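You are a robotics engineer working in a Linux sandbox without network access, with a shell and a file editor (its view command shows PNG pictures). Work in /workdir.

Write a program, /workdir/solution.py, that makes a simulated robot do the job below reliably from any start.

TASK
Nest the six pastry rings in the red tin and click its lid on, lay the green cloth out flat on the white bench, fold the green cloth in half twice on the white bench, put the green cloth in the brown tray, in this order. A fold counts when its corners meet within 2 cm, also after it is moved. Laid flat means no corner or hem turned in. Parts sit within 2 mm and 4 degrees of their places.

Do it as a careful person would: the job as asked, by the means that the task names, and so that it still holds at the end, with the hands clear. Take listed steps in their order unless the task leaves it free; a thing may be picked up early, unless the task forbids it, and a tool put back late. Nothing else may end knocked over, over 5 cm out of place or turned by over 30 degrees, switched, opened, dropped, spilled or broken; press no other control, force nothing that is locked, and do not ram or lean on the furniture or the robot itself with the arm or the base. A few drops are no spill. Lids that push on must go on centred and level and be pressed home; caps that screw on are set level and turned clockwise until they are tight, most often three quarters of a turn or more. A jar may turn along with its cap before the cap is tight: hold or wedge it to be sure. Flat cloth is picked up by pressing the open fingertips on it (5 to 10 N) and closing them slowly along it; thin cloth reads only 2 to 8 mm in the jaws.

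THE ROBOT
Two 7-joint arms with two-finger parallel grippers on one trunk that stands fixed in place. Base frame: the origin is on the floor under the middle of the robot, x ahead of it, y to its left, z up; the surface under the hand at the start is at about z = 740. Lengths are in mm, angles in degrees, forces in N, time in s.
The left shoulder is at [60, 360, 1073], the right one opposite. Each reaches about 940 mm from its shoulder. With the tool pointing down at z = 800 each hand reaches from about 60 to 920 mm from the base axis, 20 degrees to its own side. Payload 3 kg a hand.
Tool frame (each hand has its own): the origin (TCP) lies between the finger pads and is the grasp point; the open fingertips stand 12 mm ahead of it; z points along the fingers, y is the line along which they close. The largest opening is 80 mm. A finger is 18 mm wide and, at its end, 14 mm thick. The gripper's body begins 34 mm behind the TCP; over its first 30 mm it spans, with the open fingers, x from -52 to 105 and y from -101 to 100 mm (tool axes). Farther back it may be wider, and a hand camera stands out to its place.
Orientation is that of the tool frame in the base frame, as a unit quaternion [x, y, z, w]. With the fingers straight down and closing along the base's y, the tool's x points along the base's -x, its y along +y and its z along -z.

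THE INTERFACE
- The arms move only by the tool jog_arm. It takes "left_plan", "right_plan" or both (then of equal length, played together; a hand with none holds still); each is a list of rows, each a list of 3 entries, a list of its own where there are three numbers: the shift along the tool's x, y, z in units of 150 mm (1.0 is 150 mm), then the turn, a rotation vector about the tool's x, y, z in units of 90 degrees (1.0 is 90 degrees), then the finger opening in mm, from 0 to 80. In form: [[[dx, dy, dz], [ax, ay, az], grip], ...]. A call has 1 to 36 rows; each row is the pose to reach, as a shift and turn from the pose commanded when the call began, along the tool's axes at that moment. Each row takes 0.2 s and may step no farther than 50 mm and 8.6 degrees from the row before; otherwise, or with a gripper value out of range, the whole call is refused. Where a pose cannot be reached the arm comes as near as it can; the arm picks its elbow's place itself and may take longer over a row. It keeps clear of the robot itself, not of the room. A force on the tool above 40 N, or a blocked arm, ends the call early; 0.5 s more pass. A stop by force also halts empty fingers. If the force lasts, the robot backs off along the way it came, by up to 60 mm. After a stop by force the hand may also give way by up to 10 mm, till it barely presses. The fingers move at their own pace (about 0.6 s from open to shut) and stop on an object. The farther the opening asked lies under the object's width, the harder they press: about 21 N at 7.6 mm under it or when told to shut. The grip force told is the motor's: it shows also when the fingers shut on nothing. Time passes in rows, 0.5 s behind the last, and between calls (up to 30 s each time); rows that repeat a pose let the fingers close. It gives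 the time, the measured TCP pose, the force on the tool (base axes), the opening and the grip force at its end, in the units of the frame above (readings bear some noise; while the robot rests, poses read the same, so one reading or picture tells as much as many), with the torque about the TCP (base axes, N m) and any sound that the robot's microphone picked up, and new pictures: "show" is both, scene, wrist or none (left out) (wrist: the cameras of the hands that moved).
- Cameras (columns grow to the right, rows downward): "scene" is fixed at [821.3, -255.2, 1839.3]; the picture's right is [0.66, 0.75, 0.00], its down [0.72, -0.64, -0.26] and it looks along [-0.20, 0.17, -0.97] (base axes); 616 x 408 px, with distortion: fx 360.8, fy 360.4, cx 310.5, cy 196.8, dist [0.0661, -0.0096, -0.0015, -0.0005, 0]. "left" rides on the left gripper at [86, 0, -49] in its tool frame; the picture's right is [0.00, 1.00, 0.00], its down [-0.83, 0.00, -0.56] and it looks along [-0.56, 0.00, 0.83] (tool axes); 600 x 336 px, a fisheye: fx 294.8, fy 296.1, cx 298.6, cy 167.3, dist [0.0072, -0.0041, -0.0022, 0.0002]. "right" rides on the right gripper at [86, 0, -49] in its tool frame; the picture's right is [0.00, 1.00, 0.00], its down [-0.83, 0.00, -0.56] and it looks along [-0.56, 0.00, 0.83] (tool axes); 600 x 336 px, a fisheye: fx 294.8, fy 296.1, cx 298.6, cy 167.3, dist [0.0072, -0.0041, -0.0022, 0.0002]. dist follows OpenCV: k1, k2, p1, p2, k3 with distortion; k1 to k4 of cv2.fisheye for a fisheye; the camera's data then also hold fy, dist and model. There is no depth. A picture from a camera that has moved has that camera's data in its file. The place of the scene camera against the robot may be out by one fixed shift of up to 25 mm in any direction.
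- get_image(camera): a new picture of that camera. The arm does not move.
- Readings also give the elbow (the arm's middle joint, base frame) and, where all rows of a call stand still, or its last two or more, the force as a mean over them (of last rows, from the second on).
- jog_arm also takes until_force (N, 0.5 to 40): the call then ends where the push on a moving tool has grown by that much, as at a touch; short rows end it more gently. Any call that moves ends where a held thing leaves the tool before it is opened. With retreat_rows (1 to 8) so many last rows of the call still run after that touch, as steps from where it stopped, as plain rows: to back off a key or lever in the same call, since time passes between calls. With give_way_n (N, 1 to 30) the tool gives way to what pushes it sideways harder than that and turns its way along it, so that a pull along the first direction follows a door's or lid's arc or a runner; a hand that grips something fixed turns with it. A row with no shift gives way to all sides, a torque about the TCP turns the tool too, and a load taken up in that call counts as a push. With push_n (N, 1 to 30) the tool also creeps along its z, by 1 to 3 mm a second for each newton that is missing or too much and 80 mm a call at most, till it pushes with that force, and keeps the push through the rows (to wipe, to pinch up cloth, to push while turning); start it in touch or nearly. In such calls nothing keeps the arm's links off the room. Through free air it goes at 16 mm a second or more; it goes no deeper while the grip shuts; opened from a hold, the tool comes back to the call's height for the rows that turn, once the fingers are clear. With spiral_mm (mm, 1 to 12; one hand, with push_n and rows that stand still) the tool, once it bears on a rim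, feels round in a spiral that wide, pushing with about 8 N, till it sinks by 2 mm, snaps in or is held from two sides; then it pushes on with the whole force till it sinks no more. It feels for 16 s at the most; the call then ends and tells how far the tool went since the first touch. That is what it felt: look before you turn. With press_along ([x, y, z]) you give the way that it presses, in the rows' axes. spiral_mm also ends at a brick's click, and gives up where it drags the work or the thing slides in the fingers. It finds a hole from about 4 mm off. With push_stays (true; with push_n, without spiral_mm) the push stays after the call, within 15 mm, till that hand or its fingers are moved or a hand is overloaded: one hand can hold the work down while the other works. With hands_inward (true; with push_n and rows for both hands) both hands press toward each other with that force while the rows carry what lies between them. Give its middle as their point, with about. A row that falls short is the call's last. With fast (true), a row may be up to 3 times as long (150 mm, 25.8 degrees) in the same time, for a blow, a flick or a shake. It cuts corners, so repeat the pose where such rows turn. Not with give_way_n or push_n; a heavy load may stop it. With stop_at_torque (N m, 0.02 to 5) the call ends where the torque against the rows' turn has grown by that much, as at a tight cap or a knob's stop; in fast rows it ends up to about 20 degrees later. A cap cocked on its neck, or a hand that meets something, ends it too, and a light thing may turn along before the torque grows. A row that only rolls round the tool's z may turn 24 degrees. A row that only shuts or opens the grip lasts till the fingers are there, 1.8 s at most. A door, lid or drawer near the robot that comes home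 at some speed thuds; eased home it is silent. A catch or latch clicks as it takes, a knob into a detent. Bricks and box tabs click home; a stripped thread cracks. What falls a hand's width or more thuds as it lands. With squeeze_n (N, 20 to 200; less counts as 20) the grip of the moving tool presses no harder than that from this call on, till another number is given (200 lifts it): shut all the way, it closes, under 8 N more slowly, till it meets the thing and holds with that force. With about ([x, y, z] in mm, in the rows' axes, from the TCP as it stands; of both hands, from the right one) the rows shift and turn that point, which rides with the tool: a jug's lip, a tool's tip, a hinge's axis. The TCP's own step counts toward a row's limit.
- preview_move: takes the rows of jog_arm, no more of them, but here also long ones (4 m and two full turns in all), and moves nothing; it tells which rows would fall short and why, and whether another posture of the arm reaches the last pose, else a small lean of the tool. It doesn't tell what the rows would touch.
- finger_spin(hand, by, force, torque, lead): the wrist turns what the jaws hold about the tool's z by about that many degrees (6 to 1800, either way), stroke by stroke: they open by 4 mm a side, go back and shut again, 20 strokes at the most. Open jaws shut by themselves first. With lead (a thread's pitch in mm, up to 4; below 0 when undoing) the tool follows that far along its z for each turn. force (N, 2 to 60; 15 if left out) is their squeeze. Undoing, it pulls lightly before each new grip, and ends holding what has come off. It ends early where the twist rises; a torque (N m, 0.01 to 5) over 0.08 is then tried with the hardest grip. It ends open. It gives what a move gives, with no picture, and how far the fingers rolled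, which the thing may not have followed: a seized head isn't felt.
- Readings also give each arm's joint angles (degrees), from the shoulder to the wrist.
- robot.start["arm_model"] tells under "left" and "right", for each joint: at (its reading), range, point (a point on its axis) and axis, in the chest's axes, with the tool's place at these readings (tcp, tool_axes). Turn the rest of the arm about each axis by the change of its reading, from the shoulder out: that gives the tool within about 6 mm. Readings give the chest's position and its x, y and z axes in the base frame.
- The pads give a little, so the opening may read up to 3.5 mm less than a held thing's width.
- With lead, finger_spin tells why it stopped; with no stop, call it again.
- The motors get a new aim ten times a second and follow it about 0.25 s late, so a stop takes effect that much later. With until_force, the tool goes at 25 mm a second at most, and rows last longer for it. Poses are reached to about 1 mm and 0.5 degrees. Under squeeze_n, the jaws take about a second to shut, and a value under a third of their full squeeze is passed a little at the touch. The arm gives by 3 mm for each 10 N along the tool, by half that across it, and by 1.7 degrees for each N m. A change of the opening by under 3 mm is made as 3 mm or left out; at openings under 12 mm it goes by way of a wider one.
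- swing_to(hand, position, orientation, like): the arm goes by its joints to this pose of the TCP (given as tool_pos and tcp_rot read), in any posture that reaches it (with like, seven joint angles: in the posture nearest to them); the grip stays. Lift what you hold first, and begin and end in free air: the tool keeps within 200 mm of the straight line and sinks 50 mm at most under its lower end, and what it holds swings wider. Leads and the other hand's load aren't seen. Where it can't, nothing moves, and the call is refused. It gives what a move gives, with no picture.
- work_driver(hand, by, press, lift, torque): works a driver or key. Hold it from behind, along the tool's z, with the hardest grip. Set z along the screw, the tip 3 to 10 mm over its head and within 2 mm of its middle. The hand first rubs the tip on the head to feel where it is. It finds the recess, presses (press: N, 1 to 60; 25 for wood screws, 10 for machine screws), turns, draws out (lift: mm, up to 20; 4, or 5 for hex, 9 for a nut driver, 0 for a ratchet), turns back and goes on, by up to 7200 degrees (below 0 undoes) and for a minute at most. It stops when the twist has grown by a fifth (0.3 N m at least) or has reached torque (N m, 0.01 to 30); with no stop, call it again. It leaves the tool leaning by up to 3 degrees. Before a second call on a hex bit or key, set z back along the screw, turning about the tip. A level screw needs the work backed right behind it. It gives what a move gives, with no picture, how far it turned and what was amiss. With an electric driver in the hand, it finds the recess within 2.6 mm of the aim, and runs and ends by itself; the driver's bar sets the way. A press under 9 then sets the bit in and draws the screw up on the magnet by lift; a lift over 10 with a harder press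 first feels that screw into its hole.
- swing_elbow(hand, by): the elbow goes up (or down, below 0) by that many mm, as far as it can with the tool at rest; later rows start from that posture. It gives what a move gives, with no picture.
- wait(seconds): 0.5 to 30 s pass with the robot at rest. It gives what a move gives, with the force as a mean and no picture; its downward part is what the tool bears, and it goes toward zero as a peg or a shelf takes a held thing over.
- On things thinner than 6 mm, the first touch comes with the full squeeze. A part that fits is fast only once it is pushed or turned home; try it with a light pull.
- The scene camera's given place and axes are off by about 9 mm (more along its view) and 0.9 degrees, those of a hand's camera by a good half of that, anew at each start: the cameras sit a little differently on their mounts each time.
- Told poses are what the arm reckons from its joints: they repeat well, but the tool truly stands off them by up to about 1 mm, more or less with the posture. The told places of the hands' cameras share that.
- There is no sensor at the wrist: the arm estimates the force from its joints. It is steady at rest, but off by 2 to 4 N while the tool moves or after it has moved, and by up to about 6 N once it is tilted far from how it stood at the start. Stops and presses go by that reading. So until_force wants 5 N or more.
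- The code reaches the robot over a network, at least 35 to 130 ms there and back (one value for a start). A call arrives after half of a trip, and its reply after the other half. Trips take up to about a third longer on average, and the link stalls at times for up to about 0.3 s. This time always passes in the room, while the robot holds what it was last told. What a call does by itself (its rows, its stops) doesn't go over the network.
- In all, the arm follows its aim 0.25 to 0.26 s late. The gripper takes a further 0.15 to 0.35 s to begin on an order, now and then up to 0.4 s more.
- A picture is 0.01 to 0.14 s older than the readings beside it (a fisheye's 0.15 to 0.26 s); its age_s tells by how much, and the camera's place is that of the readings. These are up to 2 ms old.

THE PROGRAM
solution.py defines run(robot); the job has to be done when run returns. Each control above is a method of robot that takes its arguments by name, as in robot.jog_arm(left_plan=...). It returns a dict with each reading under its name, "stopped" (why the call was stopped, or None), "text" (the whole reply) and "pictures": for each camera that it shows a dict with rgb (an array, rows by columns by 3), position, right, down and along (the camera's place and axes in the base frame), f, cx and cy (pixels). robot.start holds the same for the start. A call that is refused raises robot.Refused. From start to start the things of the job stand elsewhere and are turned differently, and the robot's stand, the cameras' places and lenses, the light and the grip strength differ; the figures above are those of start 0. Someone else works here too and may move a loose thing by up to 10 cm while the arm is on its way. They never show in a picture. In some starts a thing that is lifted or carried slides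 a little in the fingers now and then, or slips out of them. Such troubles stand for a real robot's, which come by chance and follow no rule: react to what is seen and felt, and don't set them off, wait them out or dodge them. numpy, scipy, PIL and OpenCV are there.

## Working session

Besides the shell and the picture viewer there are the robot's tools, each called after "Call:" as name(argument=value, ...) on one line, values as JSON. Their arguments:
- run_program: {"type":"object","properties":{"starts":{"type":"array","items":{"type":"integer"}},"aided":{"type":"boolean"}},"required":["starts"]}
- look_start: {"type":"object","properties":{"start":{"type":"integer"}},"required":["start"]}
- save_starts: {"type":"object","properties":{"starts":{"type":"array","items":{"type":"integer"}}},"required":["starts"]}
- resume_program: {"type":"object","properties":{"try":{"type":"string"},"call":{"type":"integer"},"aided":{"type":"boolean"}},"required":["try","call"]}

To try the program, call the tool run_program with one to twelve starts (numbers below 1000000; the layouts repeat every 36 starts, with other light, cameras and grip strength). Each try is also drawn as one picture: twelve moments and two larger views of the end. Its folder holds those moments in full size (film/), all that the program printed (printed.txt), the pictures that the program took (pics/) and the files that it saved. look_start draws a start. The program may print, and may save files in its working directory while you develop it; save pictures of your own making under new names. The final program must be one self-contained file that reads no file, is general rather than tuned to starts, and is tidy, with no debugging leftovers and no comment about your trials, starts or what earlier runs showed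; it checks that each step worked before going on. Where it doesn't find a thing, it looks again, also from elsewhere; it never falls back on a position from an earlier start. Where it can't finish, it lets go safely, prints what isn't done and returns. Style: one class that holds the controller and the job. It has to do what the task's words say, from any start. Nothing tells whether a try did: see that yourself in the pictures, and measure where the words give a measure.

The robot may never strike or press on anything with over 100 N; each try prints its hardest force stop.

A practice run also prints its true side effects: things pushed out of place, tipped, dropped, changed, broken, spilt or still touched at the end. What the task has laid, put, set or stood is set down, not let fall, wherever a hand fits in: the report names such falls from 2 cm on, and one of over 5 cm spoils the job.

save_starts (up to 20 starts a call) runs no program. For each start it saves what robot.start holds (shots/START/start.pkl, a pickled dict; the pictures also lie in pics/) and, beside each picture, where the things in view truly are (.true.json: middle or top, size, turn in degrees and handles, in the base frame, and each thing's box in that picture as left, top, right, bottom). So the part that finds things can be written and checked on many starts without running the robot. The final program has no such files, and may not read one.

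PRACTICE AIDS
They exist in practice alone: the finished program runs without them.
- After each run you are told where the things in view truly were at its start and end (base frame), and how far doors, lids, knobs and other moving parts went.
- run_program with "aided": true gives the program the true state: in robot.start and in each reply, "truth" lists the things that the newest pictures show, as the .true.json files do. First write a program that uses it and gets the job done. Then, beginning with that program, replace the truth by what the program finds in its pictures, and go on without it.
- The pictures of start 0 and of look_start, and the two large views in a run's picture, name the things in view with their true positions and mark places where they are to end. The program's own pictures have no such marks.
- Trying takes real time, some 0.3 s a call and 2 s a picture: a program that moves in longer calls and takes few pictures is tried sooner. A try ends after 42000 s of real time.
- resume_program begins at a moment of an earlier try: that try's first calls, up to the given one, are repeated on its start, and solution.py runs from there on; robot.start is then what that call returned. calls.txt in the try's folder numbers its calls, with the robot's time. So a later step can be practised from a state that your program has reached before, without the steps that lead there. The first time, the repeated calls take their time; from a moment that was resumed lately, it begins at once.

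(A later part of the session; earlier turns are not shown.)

```bash
cd /workdir && cat /tmp/k.py; echo ------; cat dev/cd.py; echo -----; cat dev/h0.py; echo -----; cat dev/g5.py dev/dev.py dev/ed.py dev/off.py
```

```text
exec(open('dev/off.py').read())
import re,time
FINE=0.5
def corner_patch(shot, tip, way):
    steps = np.arange(-20, 64, FINE)
    hems = [np.r_[direction(heading(way) + turn), 0] for turn in (-45, 45)]
    places = tip + steps[:, None, None] * hems[0] + steps[:, None] * hems[1]
    pixels = project(shot, places)
    cloth = (sample(colour_mask(shot, "cloth") * shot.visible, pixels) > 0.5).astype(np.uint8)
    return places, cv2.morphologyEx(cloth, cv2.MORPH_OPEN, disc(3)), np.log(sample(shot.grey, pixels) + 2)
def outermost(places,region,way):
    places=places[region>0]; d=places[:,:2]@way; return places[d<d.min()+.8].mean(axis=0)
P=dict(n=30,k=4.,floor=.004,blur=4,er=7,ang=25)
def arms(cloth,light):
    inner=cv2.erode(cloth,disc(P['er'])).astype(np.float32)
    detail=(light-cv2.GaussianBlur(light*inner,(0,0),P['blur'])/(cv2.GaussianBlur(inner,(0,0),P['blur'])+1e-6))*inner
    out=[]; n=P['n']
    for image,mask in ((detail,cloth),(detail.T,cloth.T)):
        slope=np.gradient(cv2.GaussianBlur(image,(0,0),1),axis=1); rim=np.gradient(cv2.GaussianBlur(mask.astype(np.float32),(0,0),2),axis=1)
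        best=0;bs=0
        for a in np.radians(np.arange(-P['ang'],P['ang']+1,5)):
            halves=[];hs=[]
            for lo,hi in ((1,n//2),(n//2,n)):
                k=np.zeros((2*n+1,2*n+1),np.float32); r=np.arange(lo,hi); k[n+r,n+np.round(r*np.tan(a)).astype(int)]=1/len(r)
                halves.append(cv2.filter2D(slope,-1,k)); hs.append(cv2.filter2D(rim,-1,k))
            best=np.maximum(best,np.maximum(np.minimum(*halves),-np.maximum(*halves))); bs=np.maximum(bs,np.minimum(*hs))
        noise=np.median(best[mask>0])
        out.append(cv2.dilate(np.maximum(best/(P['k']*noise+P['floor']),bs/.11).astype(np.float32),disc(7)))
    return np.minimum(out[0],out[1].T),out
def top_tip(shot,tip,way):
    places,cloth,light=corner_patch(shot,tip,way); sc,out=arms(cloth,light)
    n,lab=cv2.connectedComponents((sc>1).astype(np.uint8)); tips=[outermost(places,cloth,way)]
    tips+=[np.average(places[lab==i],axis=0,weights=sc[lab==i]-1) for i in range(1,n)]
    return max(tips,key=lambda t:t[:2]@way),sc,light,cloth,places,out
S=[]
for st,ns in (('107_start106',(102,104)),('107_start76',(117,119)),('107_start78',(129,131)),('107_start90',(95,97,141,143)),('107_start92',(107,109,157,159)),('107_start95',(114,116)),('103_start3',(81,)),('103_start38',(93,)),('103_start44',(99,)),('103_start52',(88,)),('103_start68',(94,))):
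    S+=[(st,n,inward(90,LEFT,45)) for n in ns]
for st,n in (('106_start27',20),('107_start106',90),('107_start76',105),('107_start78',117),('107_start79',91),('107_start90',83),('107_start90',129),('107_start92',95),('107_start92',145),('107_start95',102),('104_start27',20)): S.append((st,n,inward(90,LEFT,135)))
if os.path.exists('/tmp/S.pkl'): SS=pickle.load(open('/tmp/S.pkl','rb'))
else: SS=[load(st,n) for st,n,w in S]; pickle.dump(SS,open('/tmp/S.pkl','wb'))
ims=[];R=[]
for (st,n,way),s in zip(S,SS):
    o=np.array(s.T['cloth']['own_corners'],float); o=o[np.linalg.norm(o[:,:2]-s.eye[:2],axis=1)<200]; z=748.
    a=unproject(s,project(s,o),z); t0=a[np.argmin(a[:,:2]@way)]; t=time.time()
    tip,sc,light,cloth,places,out=top_tip(s,t0,way); t=time.time()-t
    R.append(f"{st[-2:]}:{n} {np.linalg.norm(a-tip,axis=1).min():.0f}")
    g=np.clip(np.exp(light-np.median(light[cloth>0]))*120,0,255).astype(np.uint8); im=np.dstack([g]*3); im[out[0]>1,0]=255; im[out[1].T>1,1]=200; im[sc>1]=(0,255,255)
    for q,c in [(q,(0,0,255)) for q in a]+[(tip,(255,0,255))]:
        i=np.unravel_index(np.argmin(np.linalg.norm(places-q,axis=2)),g.shape); cv2.circle(im,(int(i[1]),int(i[0])),2 if c[0]==0 else 6,c,-1 if c[0]==0 else 1)
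    cv2.putText(im,R[-1],(40,160),0,.45,(255,255,255),1); ims.append(im)
print(*R,t,sep='; '); cv2.imwrite('view/a.png',mont(ims,8))
------
def own(s):
    c=s.T.get('cloth')
    if not c: return ''
    o=np.array(c['own_corners']); d=np.linalg.norm(o[:,None]-o,axis=2); n=np.sort(d,axis=1)
    return f"own {[[int(round(v)) for v in p] for p in o]} nn {n[:,1].max():.0f} all {d.max():.0f} open {c['lies_open']} top {c['top_z']:.0f}".replace(', ',',')
def mapimg(s,shot,points=None):
    rgb=pickle.load(open(f'p{shot.n:03d}_{shot.hand}.pkl','rb'))[0]['rgb']
    im=map_of(shot,np.ascontiguousarray(rgb[...,::-1]))
    if points is not None:
        for c in find_corners(points): cv2.circle(im,tuple(int(v) for v in to_cells(c.tip)),4,(0,255,255),1)
    for p in (s.T.get('cloth') or {}).get('own_corners',[]): cv2.drawMarker(im,tuple(int(v) for v in to_cells(p)),(0,0,255),cv2.MARKER_CROSS,5,1)
    cv2.imwrite(f'm{shot.n:03d}.jpg',im[:400,130:650][::-1,::-1])
_shoot=Dev.shoot
def shoot(s,hand):
    s.last=_shoot(s,hand); return s.last
Dev.shoot=shoot
def rs(r): return f"mid {r.middle} ax {r.axis:.0f} L {r.lengths} B {r.breadths} rough {r.rough:.0f} blunt {r.blunt:.0f}"
def see_show(s,a,r):
    r=r[0]
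    mapimg(s,s.last,r)
    if r is None: return 'none'
    return f"area {area(r)/1e3:.0f} "+' '.join(f"({c.tip[0]:.0f},{c.tip[1]:.0f} a{c.angle:.0f} b{c.blunt:.0f})" for c in find_corners(r))+'\n      '+rs(fit_rectangle(r))+'\n      '+own(s)
traced('cloth_outline',see_show)
def G(s): return f"gaps {s.gap(LEFT)} {s.gap(RIGHT)}"
def F(s,h): return np.array(s.state[h+'_contact_force'])
_jog=Dev.jog
def jog(s,plans,**o):
    _jog(s,plans,**o)
    if 'push_n' in o and 'press_along' not in o and list(plans.values())[0][-1][2]==0: s.log('pinch',*[f"{x} {s.pose(x)} Fz {F(s,x)[2]:.0f} gap {s.gap(x)}" for x in plans])
Dev.jog=jog
traced('stretch',lambda s,a,r:f"{r:.0f} {G(s)} F {F(s,LEFT)} {F(s,RIGHT)}")
traced('trail',lambda s,a,r:f"{a[1]:.0f} gap {s.gap(a[0])}")
traced('lay',lambda s,a,r:f"{G(s)} {s.pose(LEFT)} {s.pose(RIGHT)}")
traced('slide_tin',lambda s,a,r:f"{s.places['tin']}")
traced('find_tray',lambda s,a,r:rs(s.tray)+f" true {s.T.get('brown tray',{}).get('centre')}")
traced('make_room',lambda s,a,r:f"work {s.work} near {s.near_edge:.0f} left {s.left_edge:.0f}")
traced('choose_edge',lambda s,a,r:'none' if r[0] is None else f"{r[0].corners[LEFT].tip} {r[0].corners[RIGHT].tip} way {r[0].way} flaw {r[0].flaw:.0f} {'OVER' if r[1] else ''}")
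traced('open_corner',lambda s,a,r:f'{a[0].tip} {a[0].size:.0f}')
for _n in ('put_down','lay_by_diagonal','lay_by_edge','take_anywhere','fold_over','stow','slide_tray','spread'): traced(_n)
_seam=seam_contrast
def seam_contrast(shot,start,along):
    r=_seam(shot,start,along); log(f'   seam p{shot.n} {start} {heading(along):.0f} {r:.3f}'); return r
MOUNTS={27:([4.58,-3.06,6.69,.52,-.66,.04,.32],[-2.85,-2.75,8.06,-.21,.23,-.01,.33]),11:([.93,1.96,-12.39,-.07,.4,-.62,.09],[4.05,3.38,.16,-.43,.86,.04,.12])}
def resumed(robot,st=None,mount=None):
    s=Dev(robot); s.scene()
    s.mount={h:np.array(m,float) for h,m in zip(HANDS,mount or MOUNTS[st])}
    for h in HANDS: s.grip[h]=80. if s.gap(h)>12 else 0.
    b=s.T['white bench']['top']; s.near_edge=b[0]-340; s.left_edge=b[1]+610
    t=s.T.get('tin') or s.T['lid']; s.places={'tin':np.r_[t['centre'][:2],BENCH_Z]}; s.places['lid']=s.places['tin']; s.nested=[*RINGS,'lid']
    c=np.array(s.T['brown tray']['centre'][:2] if 'brown tray' in s.T else s.T['shift tray']['top'][:2]); s.tray_home=(np.array([b[0]-140,b[1]-400.]),0.)
    s.tray=SimpleNamespace(middle=c,axis=0.,corners=c+np.array([[-160,-125],[160,-125],[160,125],[-160,125.]]))
    s.work=np.array([max(s.near_edge+190,600),max(b[1]+30,0)],float); s.tin_home=np.array([s.near_edge+200,b[1]+250.]); s.cloth=np.array(s.T['cloth']['centre'][:2])
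    return s
_carry=Job.move_pair
def move_pair(s,*a,**k):
    r=_carry(s,*a,**k)
    if getattr(s,'verbose',0): s.scene(); s.log('  carry',np.array(a[-1][:5]),G(s),own(s))
    return r
Job.move_pair=move_pair
def J(s): return ' '.join(str([int(q) for q in s.state[h+'_joint angles']]).replace(' ','') for h in HANDS)
_cn=corner_near
def corner_near(shot,xy,way,reach,z=BENCH_Z+2):
    s=Dev.me
    try: r=_cn(shot,xy,way,reach,z)
    except Failed: mapimg(s,shot); log(f'   corner p{shot.n} {shot.hand} NOT FOUND near {xy}'); raise
    c=r; r=c.tip; sq=c.square-r
    o=np.array((s.T.get('cloth') or {}).get('own_corners',[[0,0,0]])); o=o[np.argsort(np.linalg.norm(o[:,:2]-r,axis=1)+(o[:,2]>765)*99)]
    mapimg(s,shot); log(f'   corner p{shot.n} {shot.hand} {r} moved {r-xy} true-seen {o[0,:2]-r} z{o[0,2]:.0f} a{c.angle:.0f} sq {sq}'); return c
_init=Dev.__init__
def init(s,robot): _init(s,robot); Dev.me=s; s.stroke=8.; s.peel=12.; s.k1=(29.,54.); s.scoop_pitch=11.
Dev.__init__=init
def rel(s,line):
    o=oc(s); f=direction(line-90); l=direction(line); d=np.linalg.norm(o[:,None]-o,axis=2)
    return f"(v,u,z) {[[round((q-o[0])[:2]@f),round((q-o[0])[:2]@l),round(q[2])] for q in o]} nn {np.sort(d,axis=1)[:,1].max():.0f} all {d.max():.0f}".replace(', ',',')
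def side_views(s,xy,yaws,hand=LEFT):
    s.grip[hand]=80.
    for yaw in yaws:
        p=pose_at(np.array(xy)-25*direction(yaw),795,yaw); s.look_from(hand,p,z=800)
def oc(s): s.scene(); return np.array(s.T['cloth']['own_corners'])
def dbg(s):
    if getattr(s,'verbose',0): s.scene(); s.log('  at',s.pose(LEFT),s.pose(RIGHT),G(s),own(s))
    if getattr(s,'verbose',0)>1 and s.pose(LEFT)[2]<800: s.shoot(LEFT); s.shoot(RIGHT)
Job.dbg=dbg
_pinch=Job.pinch
def pinch(s,poses,ways=None):
    _pinch(s,poses,ways); s.dbg()
Job.pinch=pinch
def spread_rows(s,hand,openings,pitches,now_pitch,fw,pin):
    here=s.pose(hand); g0=max(s.gap(hand),4); out=[]
    for g,p in zip(openings,pitches):
        q=shifted(turned(here,across(fw),p-now_pitch),pin*fw*(max(g,4)-g0)/2)
        r=s.rows(hand,[q])[0]; r[2]=float(g); out.append(r)
    return out

_see=Job.see_cloth
def see_cloth(s,*a,**k):
    if s.state['clock']>getattr(s,'limit',1500): raise RuntimeError('dev time limit')
    return _see(s,*a,**k)
Job.see_cloth=see_cloth
MOUNTS[10]=[[-2.2, -0.43, -7.26, 0.24, -0.1, -0.14, 0.26], [3.31, -0.51, 7.36, 0.13, 0.21, -0.07, 0.35]]
def shake(s,hands,offsets):
    s.jog({h:s.rows(h,[shifted(s.pose(h),np.array(o,float)) for o in offsets]) for h in hands},fast=True)

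_td=Job.touch_down
def touch_down(s,poses):
    _td(s,poses); s.log('touch',*[f"{h} z {s.pose(h)[2]:.1f} Fz {F(s,h)[2]:.0f}" for h in poses])
Job.touch_down=touch_down
-----
def corner_views(s,tag,hand,tip,yaw0,views):
    s.park(OTHER[hand]); s.grip[hand]=80.; ns=[]
    for dy,tilt,z,d in views:
        yaw=yaw0+dy; m=s.bearing(hand,tip)-SIDE[hand]*45; yaw=m+wrap(yaw-m)
        p=pose_at(tip,z,yaw,tilt); p[:2]-=(tool_axes(p)@CAMERA)[:2]+d*direction(yaw)
        if s.slack(hand,p)<5: ns.append(0); continue
        ns.append(s.look_from(hand,p,z=808).n)
    s.go(hand,s.lean(hand,raised(s.pose(hand),860)))
    s.log('VIEWS',tag,hand,ns,tip,round(yaw0))
def stack(s):
    o=oc(s); d=np.linalg.norm(o[:,None]-o,axis=2); r=o[np.argsort(o[:,2])]
    k=[[round(q[0]-r[0,0]),round(q[1]-r[0,1]),round(q[2]-BENCH_Z)] for q in o]
    return f"{k} at {r[0,:2].round()} nn {np.sort(d,axis=1)[:,1].max():.0f} all {d.max():.0f} top {s.T['cloth']['top_z']-BENCH_Z:.0f}".replace(', ',',')
def I(v): return str(np.round(v).astype(int).tolist()).replace(' ','')
def named(s):
    """L,T near (base, top of fold 1); l,t far"""
    o=oc(s); k=s.names; top=s.T['cloth']['top_z']-BENCH_Z
    L,T,l,t=(o[k[n]] for n in 'LTlt'); Z=np.array([0,0,BENCH_Z])
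    d=np.linalg.norm(o[:,None]-o,axis=2)
    if np.linalg.norm(L-l)>200: return f"L{I(L-Z)} T-L{I(T-L)} l{I(l-Z)} t-l{I(t-l)} nn {max(np.linalg.norm(T-L),np.linalg.norm(t-l)):.0f} top {top:.0f}"
    return f"L{I(L-Z)} T{I(T-L)} t{I(t-L)} l{I(l-L)} all {d.max():.0f} top {top:.0f}"
def name_corners(s):
    o=oc(s); k=lambda d:int(np.argmax(o[:,:2]@np.array(d)))
    s.names=dict(L=k([-1,1]),T=k([-1,-1]),l=k([1,1]),t=k([1,-1]))
def mark(s,*a):
    s.log('MARK',*a)
    if getattr(s,'loud',0): print(f"[{s.state['clock']:.0f}]",*a)
def after(name,f):
    g=getattr(Dev,name)
    def h(s,*a,**k):
        r=g(s,*a,**k)
        if s.T: f(s,a,r)
        return r
    setattr(Dev,name,h)
_fo=Dev.fold_over
def fold_over(s,points,n):
    if n==0: name_corners(s)
    f=s.plan_fold(points,n); s.log('plan',n,f and (f.tilts,round(f.line)))
    _fo(s,points,n); mark(s,f'fold{n+1}',named(s))
Dev.fold_over=fold_over
after('spread',lambda s,a,r:(s.scene(),mark(s,'flat',own(s))))
after('iron',lambda s,a,r:len(a[0])==2 and s.log('  ironed',named(s)))
after('seen_corners',lambda s,a,r:s.log('  ends',r[LEFT],r[RIGHT],G(s),named(s)))
after('stow',lambda s,a,r:mark(s,'stowed',named(s)))
after('make_room',lambda s,a,r:s.log('MOUNT',[np.round(s.mount[h],2).tolist() for h in HANDS]))
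_lf=lies_folded
def lies_folded(p,n):
    r=_lf(p,n); log('   lies_folded',n,r,rs(fit_rectangle(p,snap=0))); return r
def whole(s):
    s.do(); s.scene()
    if s.T: mark(s,'end',stack(s)); print('end',stack(s))
-----
def run(robot):
    s=Dev(robot); s.limit=1300; guarded(s,lambda:whole(s))


import pickle, time, traceback
np.set_printoptions(precision=1, suppress=True, linewidth=220)
def log(*a):
    with open('log.txt','a') as f: print(*a,file=f)
def tname(n): return n.replace(' pastry ring','').replace('red tin lid','lid').replace('red tin','tin').replace('green cloth','cloth')
class Dev(Job):
    n=0
    def __init__(s,robot):
        super().__init__(robot); s.T={}; s.see(robot.start); s.t0=time.time()
    def see(s,r):
        for t in r.get('truth') or []: s.T[tname(t['name'])]=t
    def log(s,*a): log(f"[{s.state['clock']:.0f}s p{s.n}]",*a)
    def jog(s,plans,**o):
        super().jog(plans,**o)
        for l in s.state['text'].split('\n'):
            if not l.startswith(('left_','right_','chest','clock','left joints allow','right joints allow','stops so far')) and 'as much as was asked' not in l: s.log('  !',l[:200])
    def shoot(s,hand):
        real=s.robot.get_image; box={}
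        class P:
            def get_image(_,camera):
                box['r']=real(camera=camera); return box['r']
        rob=s.robot; s.robot=P()
        try: shot=super().shoot(hand)
        finally: s.robot=rob
        s.n+=1; s.see(box['r']); shot.n=s.n
        pickle.dump((box['r']['pictures'][hand],box['r'].get('truth'),dict(hand=hand,pose=shot.pose,gap=s.gap(hand),tint=s.tint[hand],mount=s.mount[hand])),open(f'p{s.n:03d}_{hand}.pkl','wb'))
        return shot
    def scene(s):
        r=s.robot.get_image(camera='scene'); s.n+=1; s.see(r)
        pickle.dump((r['pictures']['scene'],r.get('truth'),{}),open(f'p{s.n:03d}_scene.pkl','wb'))
def traced(name,show=lambda s,a,r:''):
    f=getattr(Job,name)
    def g(s,*a,**k):
        try: r=f(s,*a,**k)
        except Failed as e:
            s.log(name,'FAILED',e); raise
        s.log(name,*[x for x in a if isinstance(x,str)],show(s,a,r)); return r
    setattr(Dev,name,g)
def guarded(s,f):
    try: f()
    except Failed as e: s.log('FAILED',e); print('FAILED',e)
    except Exception: s.log(traceback.format_exc()); print(traceback.format_exc().strip().split("\n")[-1][:150])
    s.log('END real',int(time.time()-s.t0))
import re
def sub(f,a,b,n=1):
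    p='/workdir/src/'+f; s=open(p).read(); assert s.count(a)>=1,(f,a); assert n==0 or s.count(a)==n,(f,a,s.count(a)); open(p,'w').write(s.replace(a,b))
def method(f,name,new):
    p='/workdir/src/'+f; s=open(p).read()
    m=re.search(r'^( *)def '+name+r'\(.*?(?=^\1(?:def |# ---)|^# ---|^class |\Z)',s,re.S|re.M); assert m,(f,name)
    tail=re.search(r'\n*\Z',m[0])[0]
    open(p,'w').write(s[:m.start()]+(new.strip('\n')+tail if new.strip() else '')+s[m.end():])
import pickle,glob,sys,os
exec(open('/workdir/src/10_head.py').read())
for _f in sorted(glob.glob('/workdir/src/2*.py')): exec(open(_f).read())
sys.path.insert(0,'/workdir')
from mont import mont
np.set_printoptions(precision=2, suppress=True, linewidth=200)
def tname(n): return n.replace(' pastry ring','').replace('red tin lid','lid').replace('red tin','tin').replace('green cloth','cloth')
def load(d,n,mount=None):
    f=glob.glob(f'/workdir/runs/{d}/p{int(n):03d}_*.pkl')[0]
    p,t,m=pickle.load(open(f,'rb'))
    s=make_shot(p,m['hand'],m['pose'],m['gap'],m['tint'],m['mount'] if mount is None else mount)
    s.rgb=p['rgb']; s.T={tname(x['name']):x for x in t or []}; s.meta=m
    return s
def big(s,k=3): return cv2.resize(cv2.cvtColor(s.rgb,cv2.COLOR_RGB2BGR),None,fx=k,fy=k,interpolation=cv2.INTER_CUBIC)
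def dots(im,px,c,k=3,r=2):
    for p in np.reshape(px,(-1,2)): cv2.circle(im,tuple(int(round(v)) for v in (p+.5)*k-.5),r,c,-1)
```

```bash
cd /workdir && cat dev/mock.py; echo ----; cat /tmp/m6.py; echo ----; cat dev/m0.py dev/m1.py; echo ----; cat dev/k0.py; echo ---
```

```text
# crude dry run of the cloth motions: perfect arm, no pictures
import sys,types,numpy as np,pickle
src=open('/workdir/solution.py').read(); import os; os.chdir('/tmp'); exec(src)
class R:
    class Refused(Exception): pass
    def __init__(s): s.start=pickle.load(open('/workdir/shots/10/start.pkl','rb')); s.st=dict(s.start); s.short=0; s.bad=[]
    def jog_arm(s,fast=False,**k):
        st=dict(s.st); n=0
        for h in HANDS:
            rows=k.get(h+'_plan')
            if not rows: continue
            n=len(rows); assert 1<=n<=36,n
            a=np.array([[0]*6]+[[*r[0],*r[1]] for r in rows],float); d=np.diff(a,axis=0); m=3 if fast else 1
            assert np.linalg.norm(d[:,:3],axis=1).max()*150<=50*m+.01,('long row',np.linalg.norm(d[:,:3],axis=1).max()*150)
            rr=Rotation.from_rotvec(a[:,3:]*90,degrees=True); assert np.degrees((rr[:-1].inv()*rr[1:]).magnitude()).max()<=8.6*m,('turn',np.degrees((rr[:-1].inv()*rr[1:]).magnitude()))
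            A=Rotation.from_quat(st[h+'_tcp_rot']); p0=np.array(st[h+'_tool_pos']); y0=Dev.me.pose(h)[3]
            for i in range(1,n+1):
                p=p0+A.apply(a[i,:3]*150); B=A*rr[i]; e=Rotation.from_matrix(B.as_matrix()@DOWN).as_euler('ZYX',degrees=True); y0+=wrap(e[0]-y0)
                sl=Dev.me.slack(h,np.r_[p,y0,e[1:]])
                if sl<-2: s.short=min(s.short,sl); s.bad.append((round(sl),h,p.round().tolist(),round(y0),e[1:].round().tolist()))
            st[h+'_tool_pos']=p.tolist(); st[h+'_tcp_rot']=B.as_quat().tolist(); st[h+'_finger_gap']=max(rows[-1][2],2.4)
            q=list(st[h+'_joint angles']); q[6]=SIDE[h]*(y0-Dev.me.bearing(h,p)); st[h+'_joint angles']=q
        st['clock']+=n*.2+.6; st['stopped']=None; st['text']=''; s.st=st; return st
def job(near,by):
    s=Dev(R()); s.near_edge=near; s.left_edge=by+610; s.places={'tin':np.array([730,by+530,740.])}
    c=np.array([near+200,by-400.]); s.tray=SimpleNamespace(middle=c,axis=0.,corners=c+np.array([[-160,-125],[160,-125],[160,125],[-160,125.]]))
    s.work=s.cloth=np.array([max(near+190,600),max(by+30,0)],float); s.shoot=lambda h:SimpleNamespace(hand=h); s.scene=lambda:None; globals()['has_moved']=lambda *a:False
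    return s
def rect(mid,L=490,B=350,ang=90):
    m=np.zeros(MAP_SHAPE,np.uint8); a,b=direction(ang),direction(ang+90)
    cv2.fillPoly(m,[to_cells(np.array([mid+i*a*L/2+j*b*B/2 for i,j in((1,1),(-1,1),(-1,-1),(1,-1))])).round().astype(np.int32)],1); return border(m)
----
exec(open('/workdir/dev/mock.py').read())
s=job(320,-10)
for h in HANDS: s.park(h)
p=rect(np.array([583,-32.]),246,356,90); poses,on=crease_poses(s,p,0,18); above(s,poses)
j=s.robot.jog_arm
def jj(**k):
    r=j(**k); s.state=r; print([np.round(s.pose(h),1).tolist() for h in HANDS],s.gap(LEFT),len(k['left_plan'])); return r
s.robot.jog_arm=jj
Job.iron(s,poses,on,LEVEL); Job.iron(s,poses,on,RISING); print(s.robot.bad[:3])
----
def press(s,poses,slide=None,f=10):
    s.grip.update(dict.fromkeys(poses,0.))
    for h in sorted(poses,key=lambda h:SIDE[h]*s.pose(h)[1]): s.travel(h,raised(poses[h],PRESS_Z+48),z=PRESS_Z+48)
    if slide is None: s.touch_down(poses)
    else:
        s.move({h:[raised(p,PRESS_Z+15)] for h,p in poses.items()},speed=80,dwell=1)
        s.move({h:[shifted(raised(p,PRESS_Z+z),k*slide[h]) for z,k in ((11,.2),(7,.6),(4,1),(-4,1))] for h,p in poses.items()},speed=10,until_force=6)
    s.fingers(list(poses),*[0]*7,push_n=f)
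    z=[round(s.pose(h)[2]-PRESS_Z,1) for h in poses]; n=named(s); s.lift_hands(list(poses),45); mark(s,'pressed',*z,n,'\n    ->',named(s))
def crease_poses(s,p,n,forward=8,inside=30):
    line,way=(90.,-1) if n else (180.,1)
    a,b=side_corners(p,line,way),side_corners(p,line,-way); on=unit(sum(b[h]-a[h] for h in HANDS)); line+=wrap(heading(way*on)+90-line)
    f=SimpleNamespace(line=line,onward=on,tilts={LEFT:-8,RIGHT:0 if n==0 else -8})
    return s.hem_poses(f,a,forward,inside),on
def fold1_state(robot):
    s=resumed(robot,27); s.loud=1; s.limit=9999; s.names=dict(T=1,L=2,t=0,l=3); return s
def above(s,poses):
    s.grip.update(dict.fromkeys(poses,0.))
    for h in sorted(poses,key=lambda h:SIDE[h]*s.pose(h)[1]): s.travel(h,raised(poses[h],PRESS_Z+48),z=PRESS_Z+48)
def profile(s,tag,dx=85):
    o=oc(s); L=o[s.names['L']]; s.grip[LEFT]=80.
    p=pose_at(L[:2]+[dx,8],800,-90,-10); n=s.look_from(LEFT,p,z=815).n
    s.go(LEFT,raised(s.pose(LEFT),820)); mark(s,'PROFILE',tag,n,named(s))
def unset(s,opening,by,inside=22):
    o=oc(s); l=o[s.names['l']]; s.grip[LEFT]=opening
    p=pose_at(l[:2]+[50,-inside],PRESS_Z,-90,-8); s.travel(LEFT,raised(p,PRESS_Z+48),z=PRESS_Z+48); s.touch_down({LEFT:p})
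    pins={LEFT:direction(0)}; s.rub({LEFT:opening-by},pins); n=s.shoot(LEFT).n; g=s.gap(LEFT); s.rub({LEFT:opening},pins); s.lift_hands([LEFT],45)
    mark(s,'unset',opening,by,n,g,named(s))
def run(robot):
    s=fold1_state(robot)
    def f():
        unset(s,78.,14); unset(s,53.,7); unset(s,53.,16); profile(s,'end')
    guarded(s,f)
----
import os
def rings_state(s):
    t=s.T.get('tin'); 
    return ' '.join(f"{n[:2]}{np.linalg.norm(np.array(s.T[n]['centre'][:2])-t['centre'][:2]):.1f}" for n in s.nested if n in s.T) if t else ''
traced('offset_in_tin',lambda s,a,r:f"{r} true {rings_state(s)}")
for _n in ('nest_ring','close_tin','take_stock','find_again','aim','grasp'): traced(_n)
after('fill_tin',lambda s,a,r:(s.scene(),mark(s,'tin',rings_state(s))))
def probe(s,xy,yaw=-90,f=10):
    s.grip[LEFT]=0.; p=s.pinch_pose(LEFT,xy,yaw,-8); s.travel(LEFT,raised(p,PRESS_Z+26),z=PRESS_Z+26)
    s.go(LEFT,raised(p,PRESS_Z+9),speed=60); s.go(LEFT,raised(p,PRESS_Z-4),speed=10,until_force=5)
    s.fingers([LEFT],*[0]*7,push_n=f); r=(round(s.pose(LEFT)[2]-PRESS_Z,1),round(F(s,LEFT)[2])); s.lift_hands([LEFT],22); return r
def inspect(s,points):
    tips=side_corners(points,90.,1); line=heading(tips[LEFT]-tips[RIGHT])
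    corner_views(s,'f2',LEFT,tips[LEFT],line-135,[(0,25,815,10),(0,-12,800,85),(0,10,805,-10)])
    o=oc(s); u,v=direction(line-90),-direction(line); uv=o[:,:2]@np.array([u,v]).T; lo=uv.min(axis=0)
    if np.ptp(uv,axis=0).max()>45 or lo@np.array([u,v])[:,0]<s.near_edge+3: return
    at=lambda a,b:(lo+[a,b])@np.array([u,v])
    r=[probe(s,at(a,b),line-180) for a,b in ((44,39),(8,39),(-4,39),(44,13),(44,1))]
    s.log('PROBES',str(r).replace(' ',''),I(uv-lo)); s.grip[LEFT]=40.; s.lift_hands([LEFT],60); mark(s,'probed',named(s))
def attempts(s,variants):
    global RIDGE,RIDGE_OPENING
    s.fill_tin(); s.make_room(); k=list(os.urandom(2))
    while s.state['clock']<s.limit-330:
        points=s.spread(); s.limit+=200; k=[k[0]+1,k[1]+1]
        for n in (0,1):
            RIDGE,RIDGE_OPENING=variants[k[n]%len(variants)]; mark(s,'variant',n,RIDGE,RIDGE_OPENING)
            try: s.fold_over(points,n)
            except Failed: s.put_down(); break
            points=s.see_cloth(); lies_folded(points,n+1)
            o=oc(s)
            if n==0 and np.sort(np.linalg.norm(o[:,None]-o,axis=2),axis=1)[:,1].max()>45: break
        else: inspect(s,points)
        s.limit-=200
---
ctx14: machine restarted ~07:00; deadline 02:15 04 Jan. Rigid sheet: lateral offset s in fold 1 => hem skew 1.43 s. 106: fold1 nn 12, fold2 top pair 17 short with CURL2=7
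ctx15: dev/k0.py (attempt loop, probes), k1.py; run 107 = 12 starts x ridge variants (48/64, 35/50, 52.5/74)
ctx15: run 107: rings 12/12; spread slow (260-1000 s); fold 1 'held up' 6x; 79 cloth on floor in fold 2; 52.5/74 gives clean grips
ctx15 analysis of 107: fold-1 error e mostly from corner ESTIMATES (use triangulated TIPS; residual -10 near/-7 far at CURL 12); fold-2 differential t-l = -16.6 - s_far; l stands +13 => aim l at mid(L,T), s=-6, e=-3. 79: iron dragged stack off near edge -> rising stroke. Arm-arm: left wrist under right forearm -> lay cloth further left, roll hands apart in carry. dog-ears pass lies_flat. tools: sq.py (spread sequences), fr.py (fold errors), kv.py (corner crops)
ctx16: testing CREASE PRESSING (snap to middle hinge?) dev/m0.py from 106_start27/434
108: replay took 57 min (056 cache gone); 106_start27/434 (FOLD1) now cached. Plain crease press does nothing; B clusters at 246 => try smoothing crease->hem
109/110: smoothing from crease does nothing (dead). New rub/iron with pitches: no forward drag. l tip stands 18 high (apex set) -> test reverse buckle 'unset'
```

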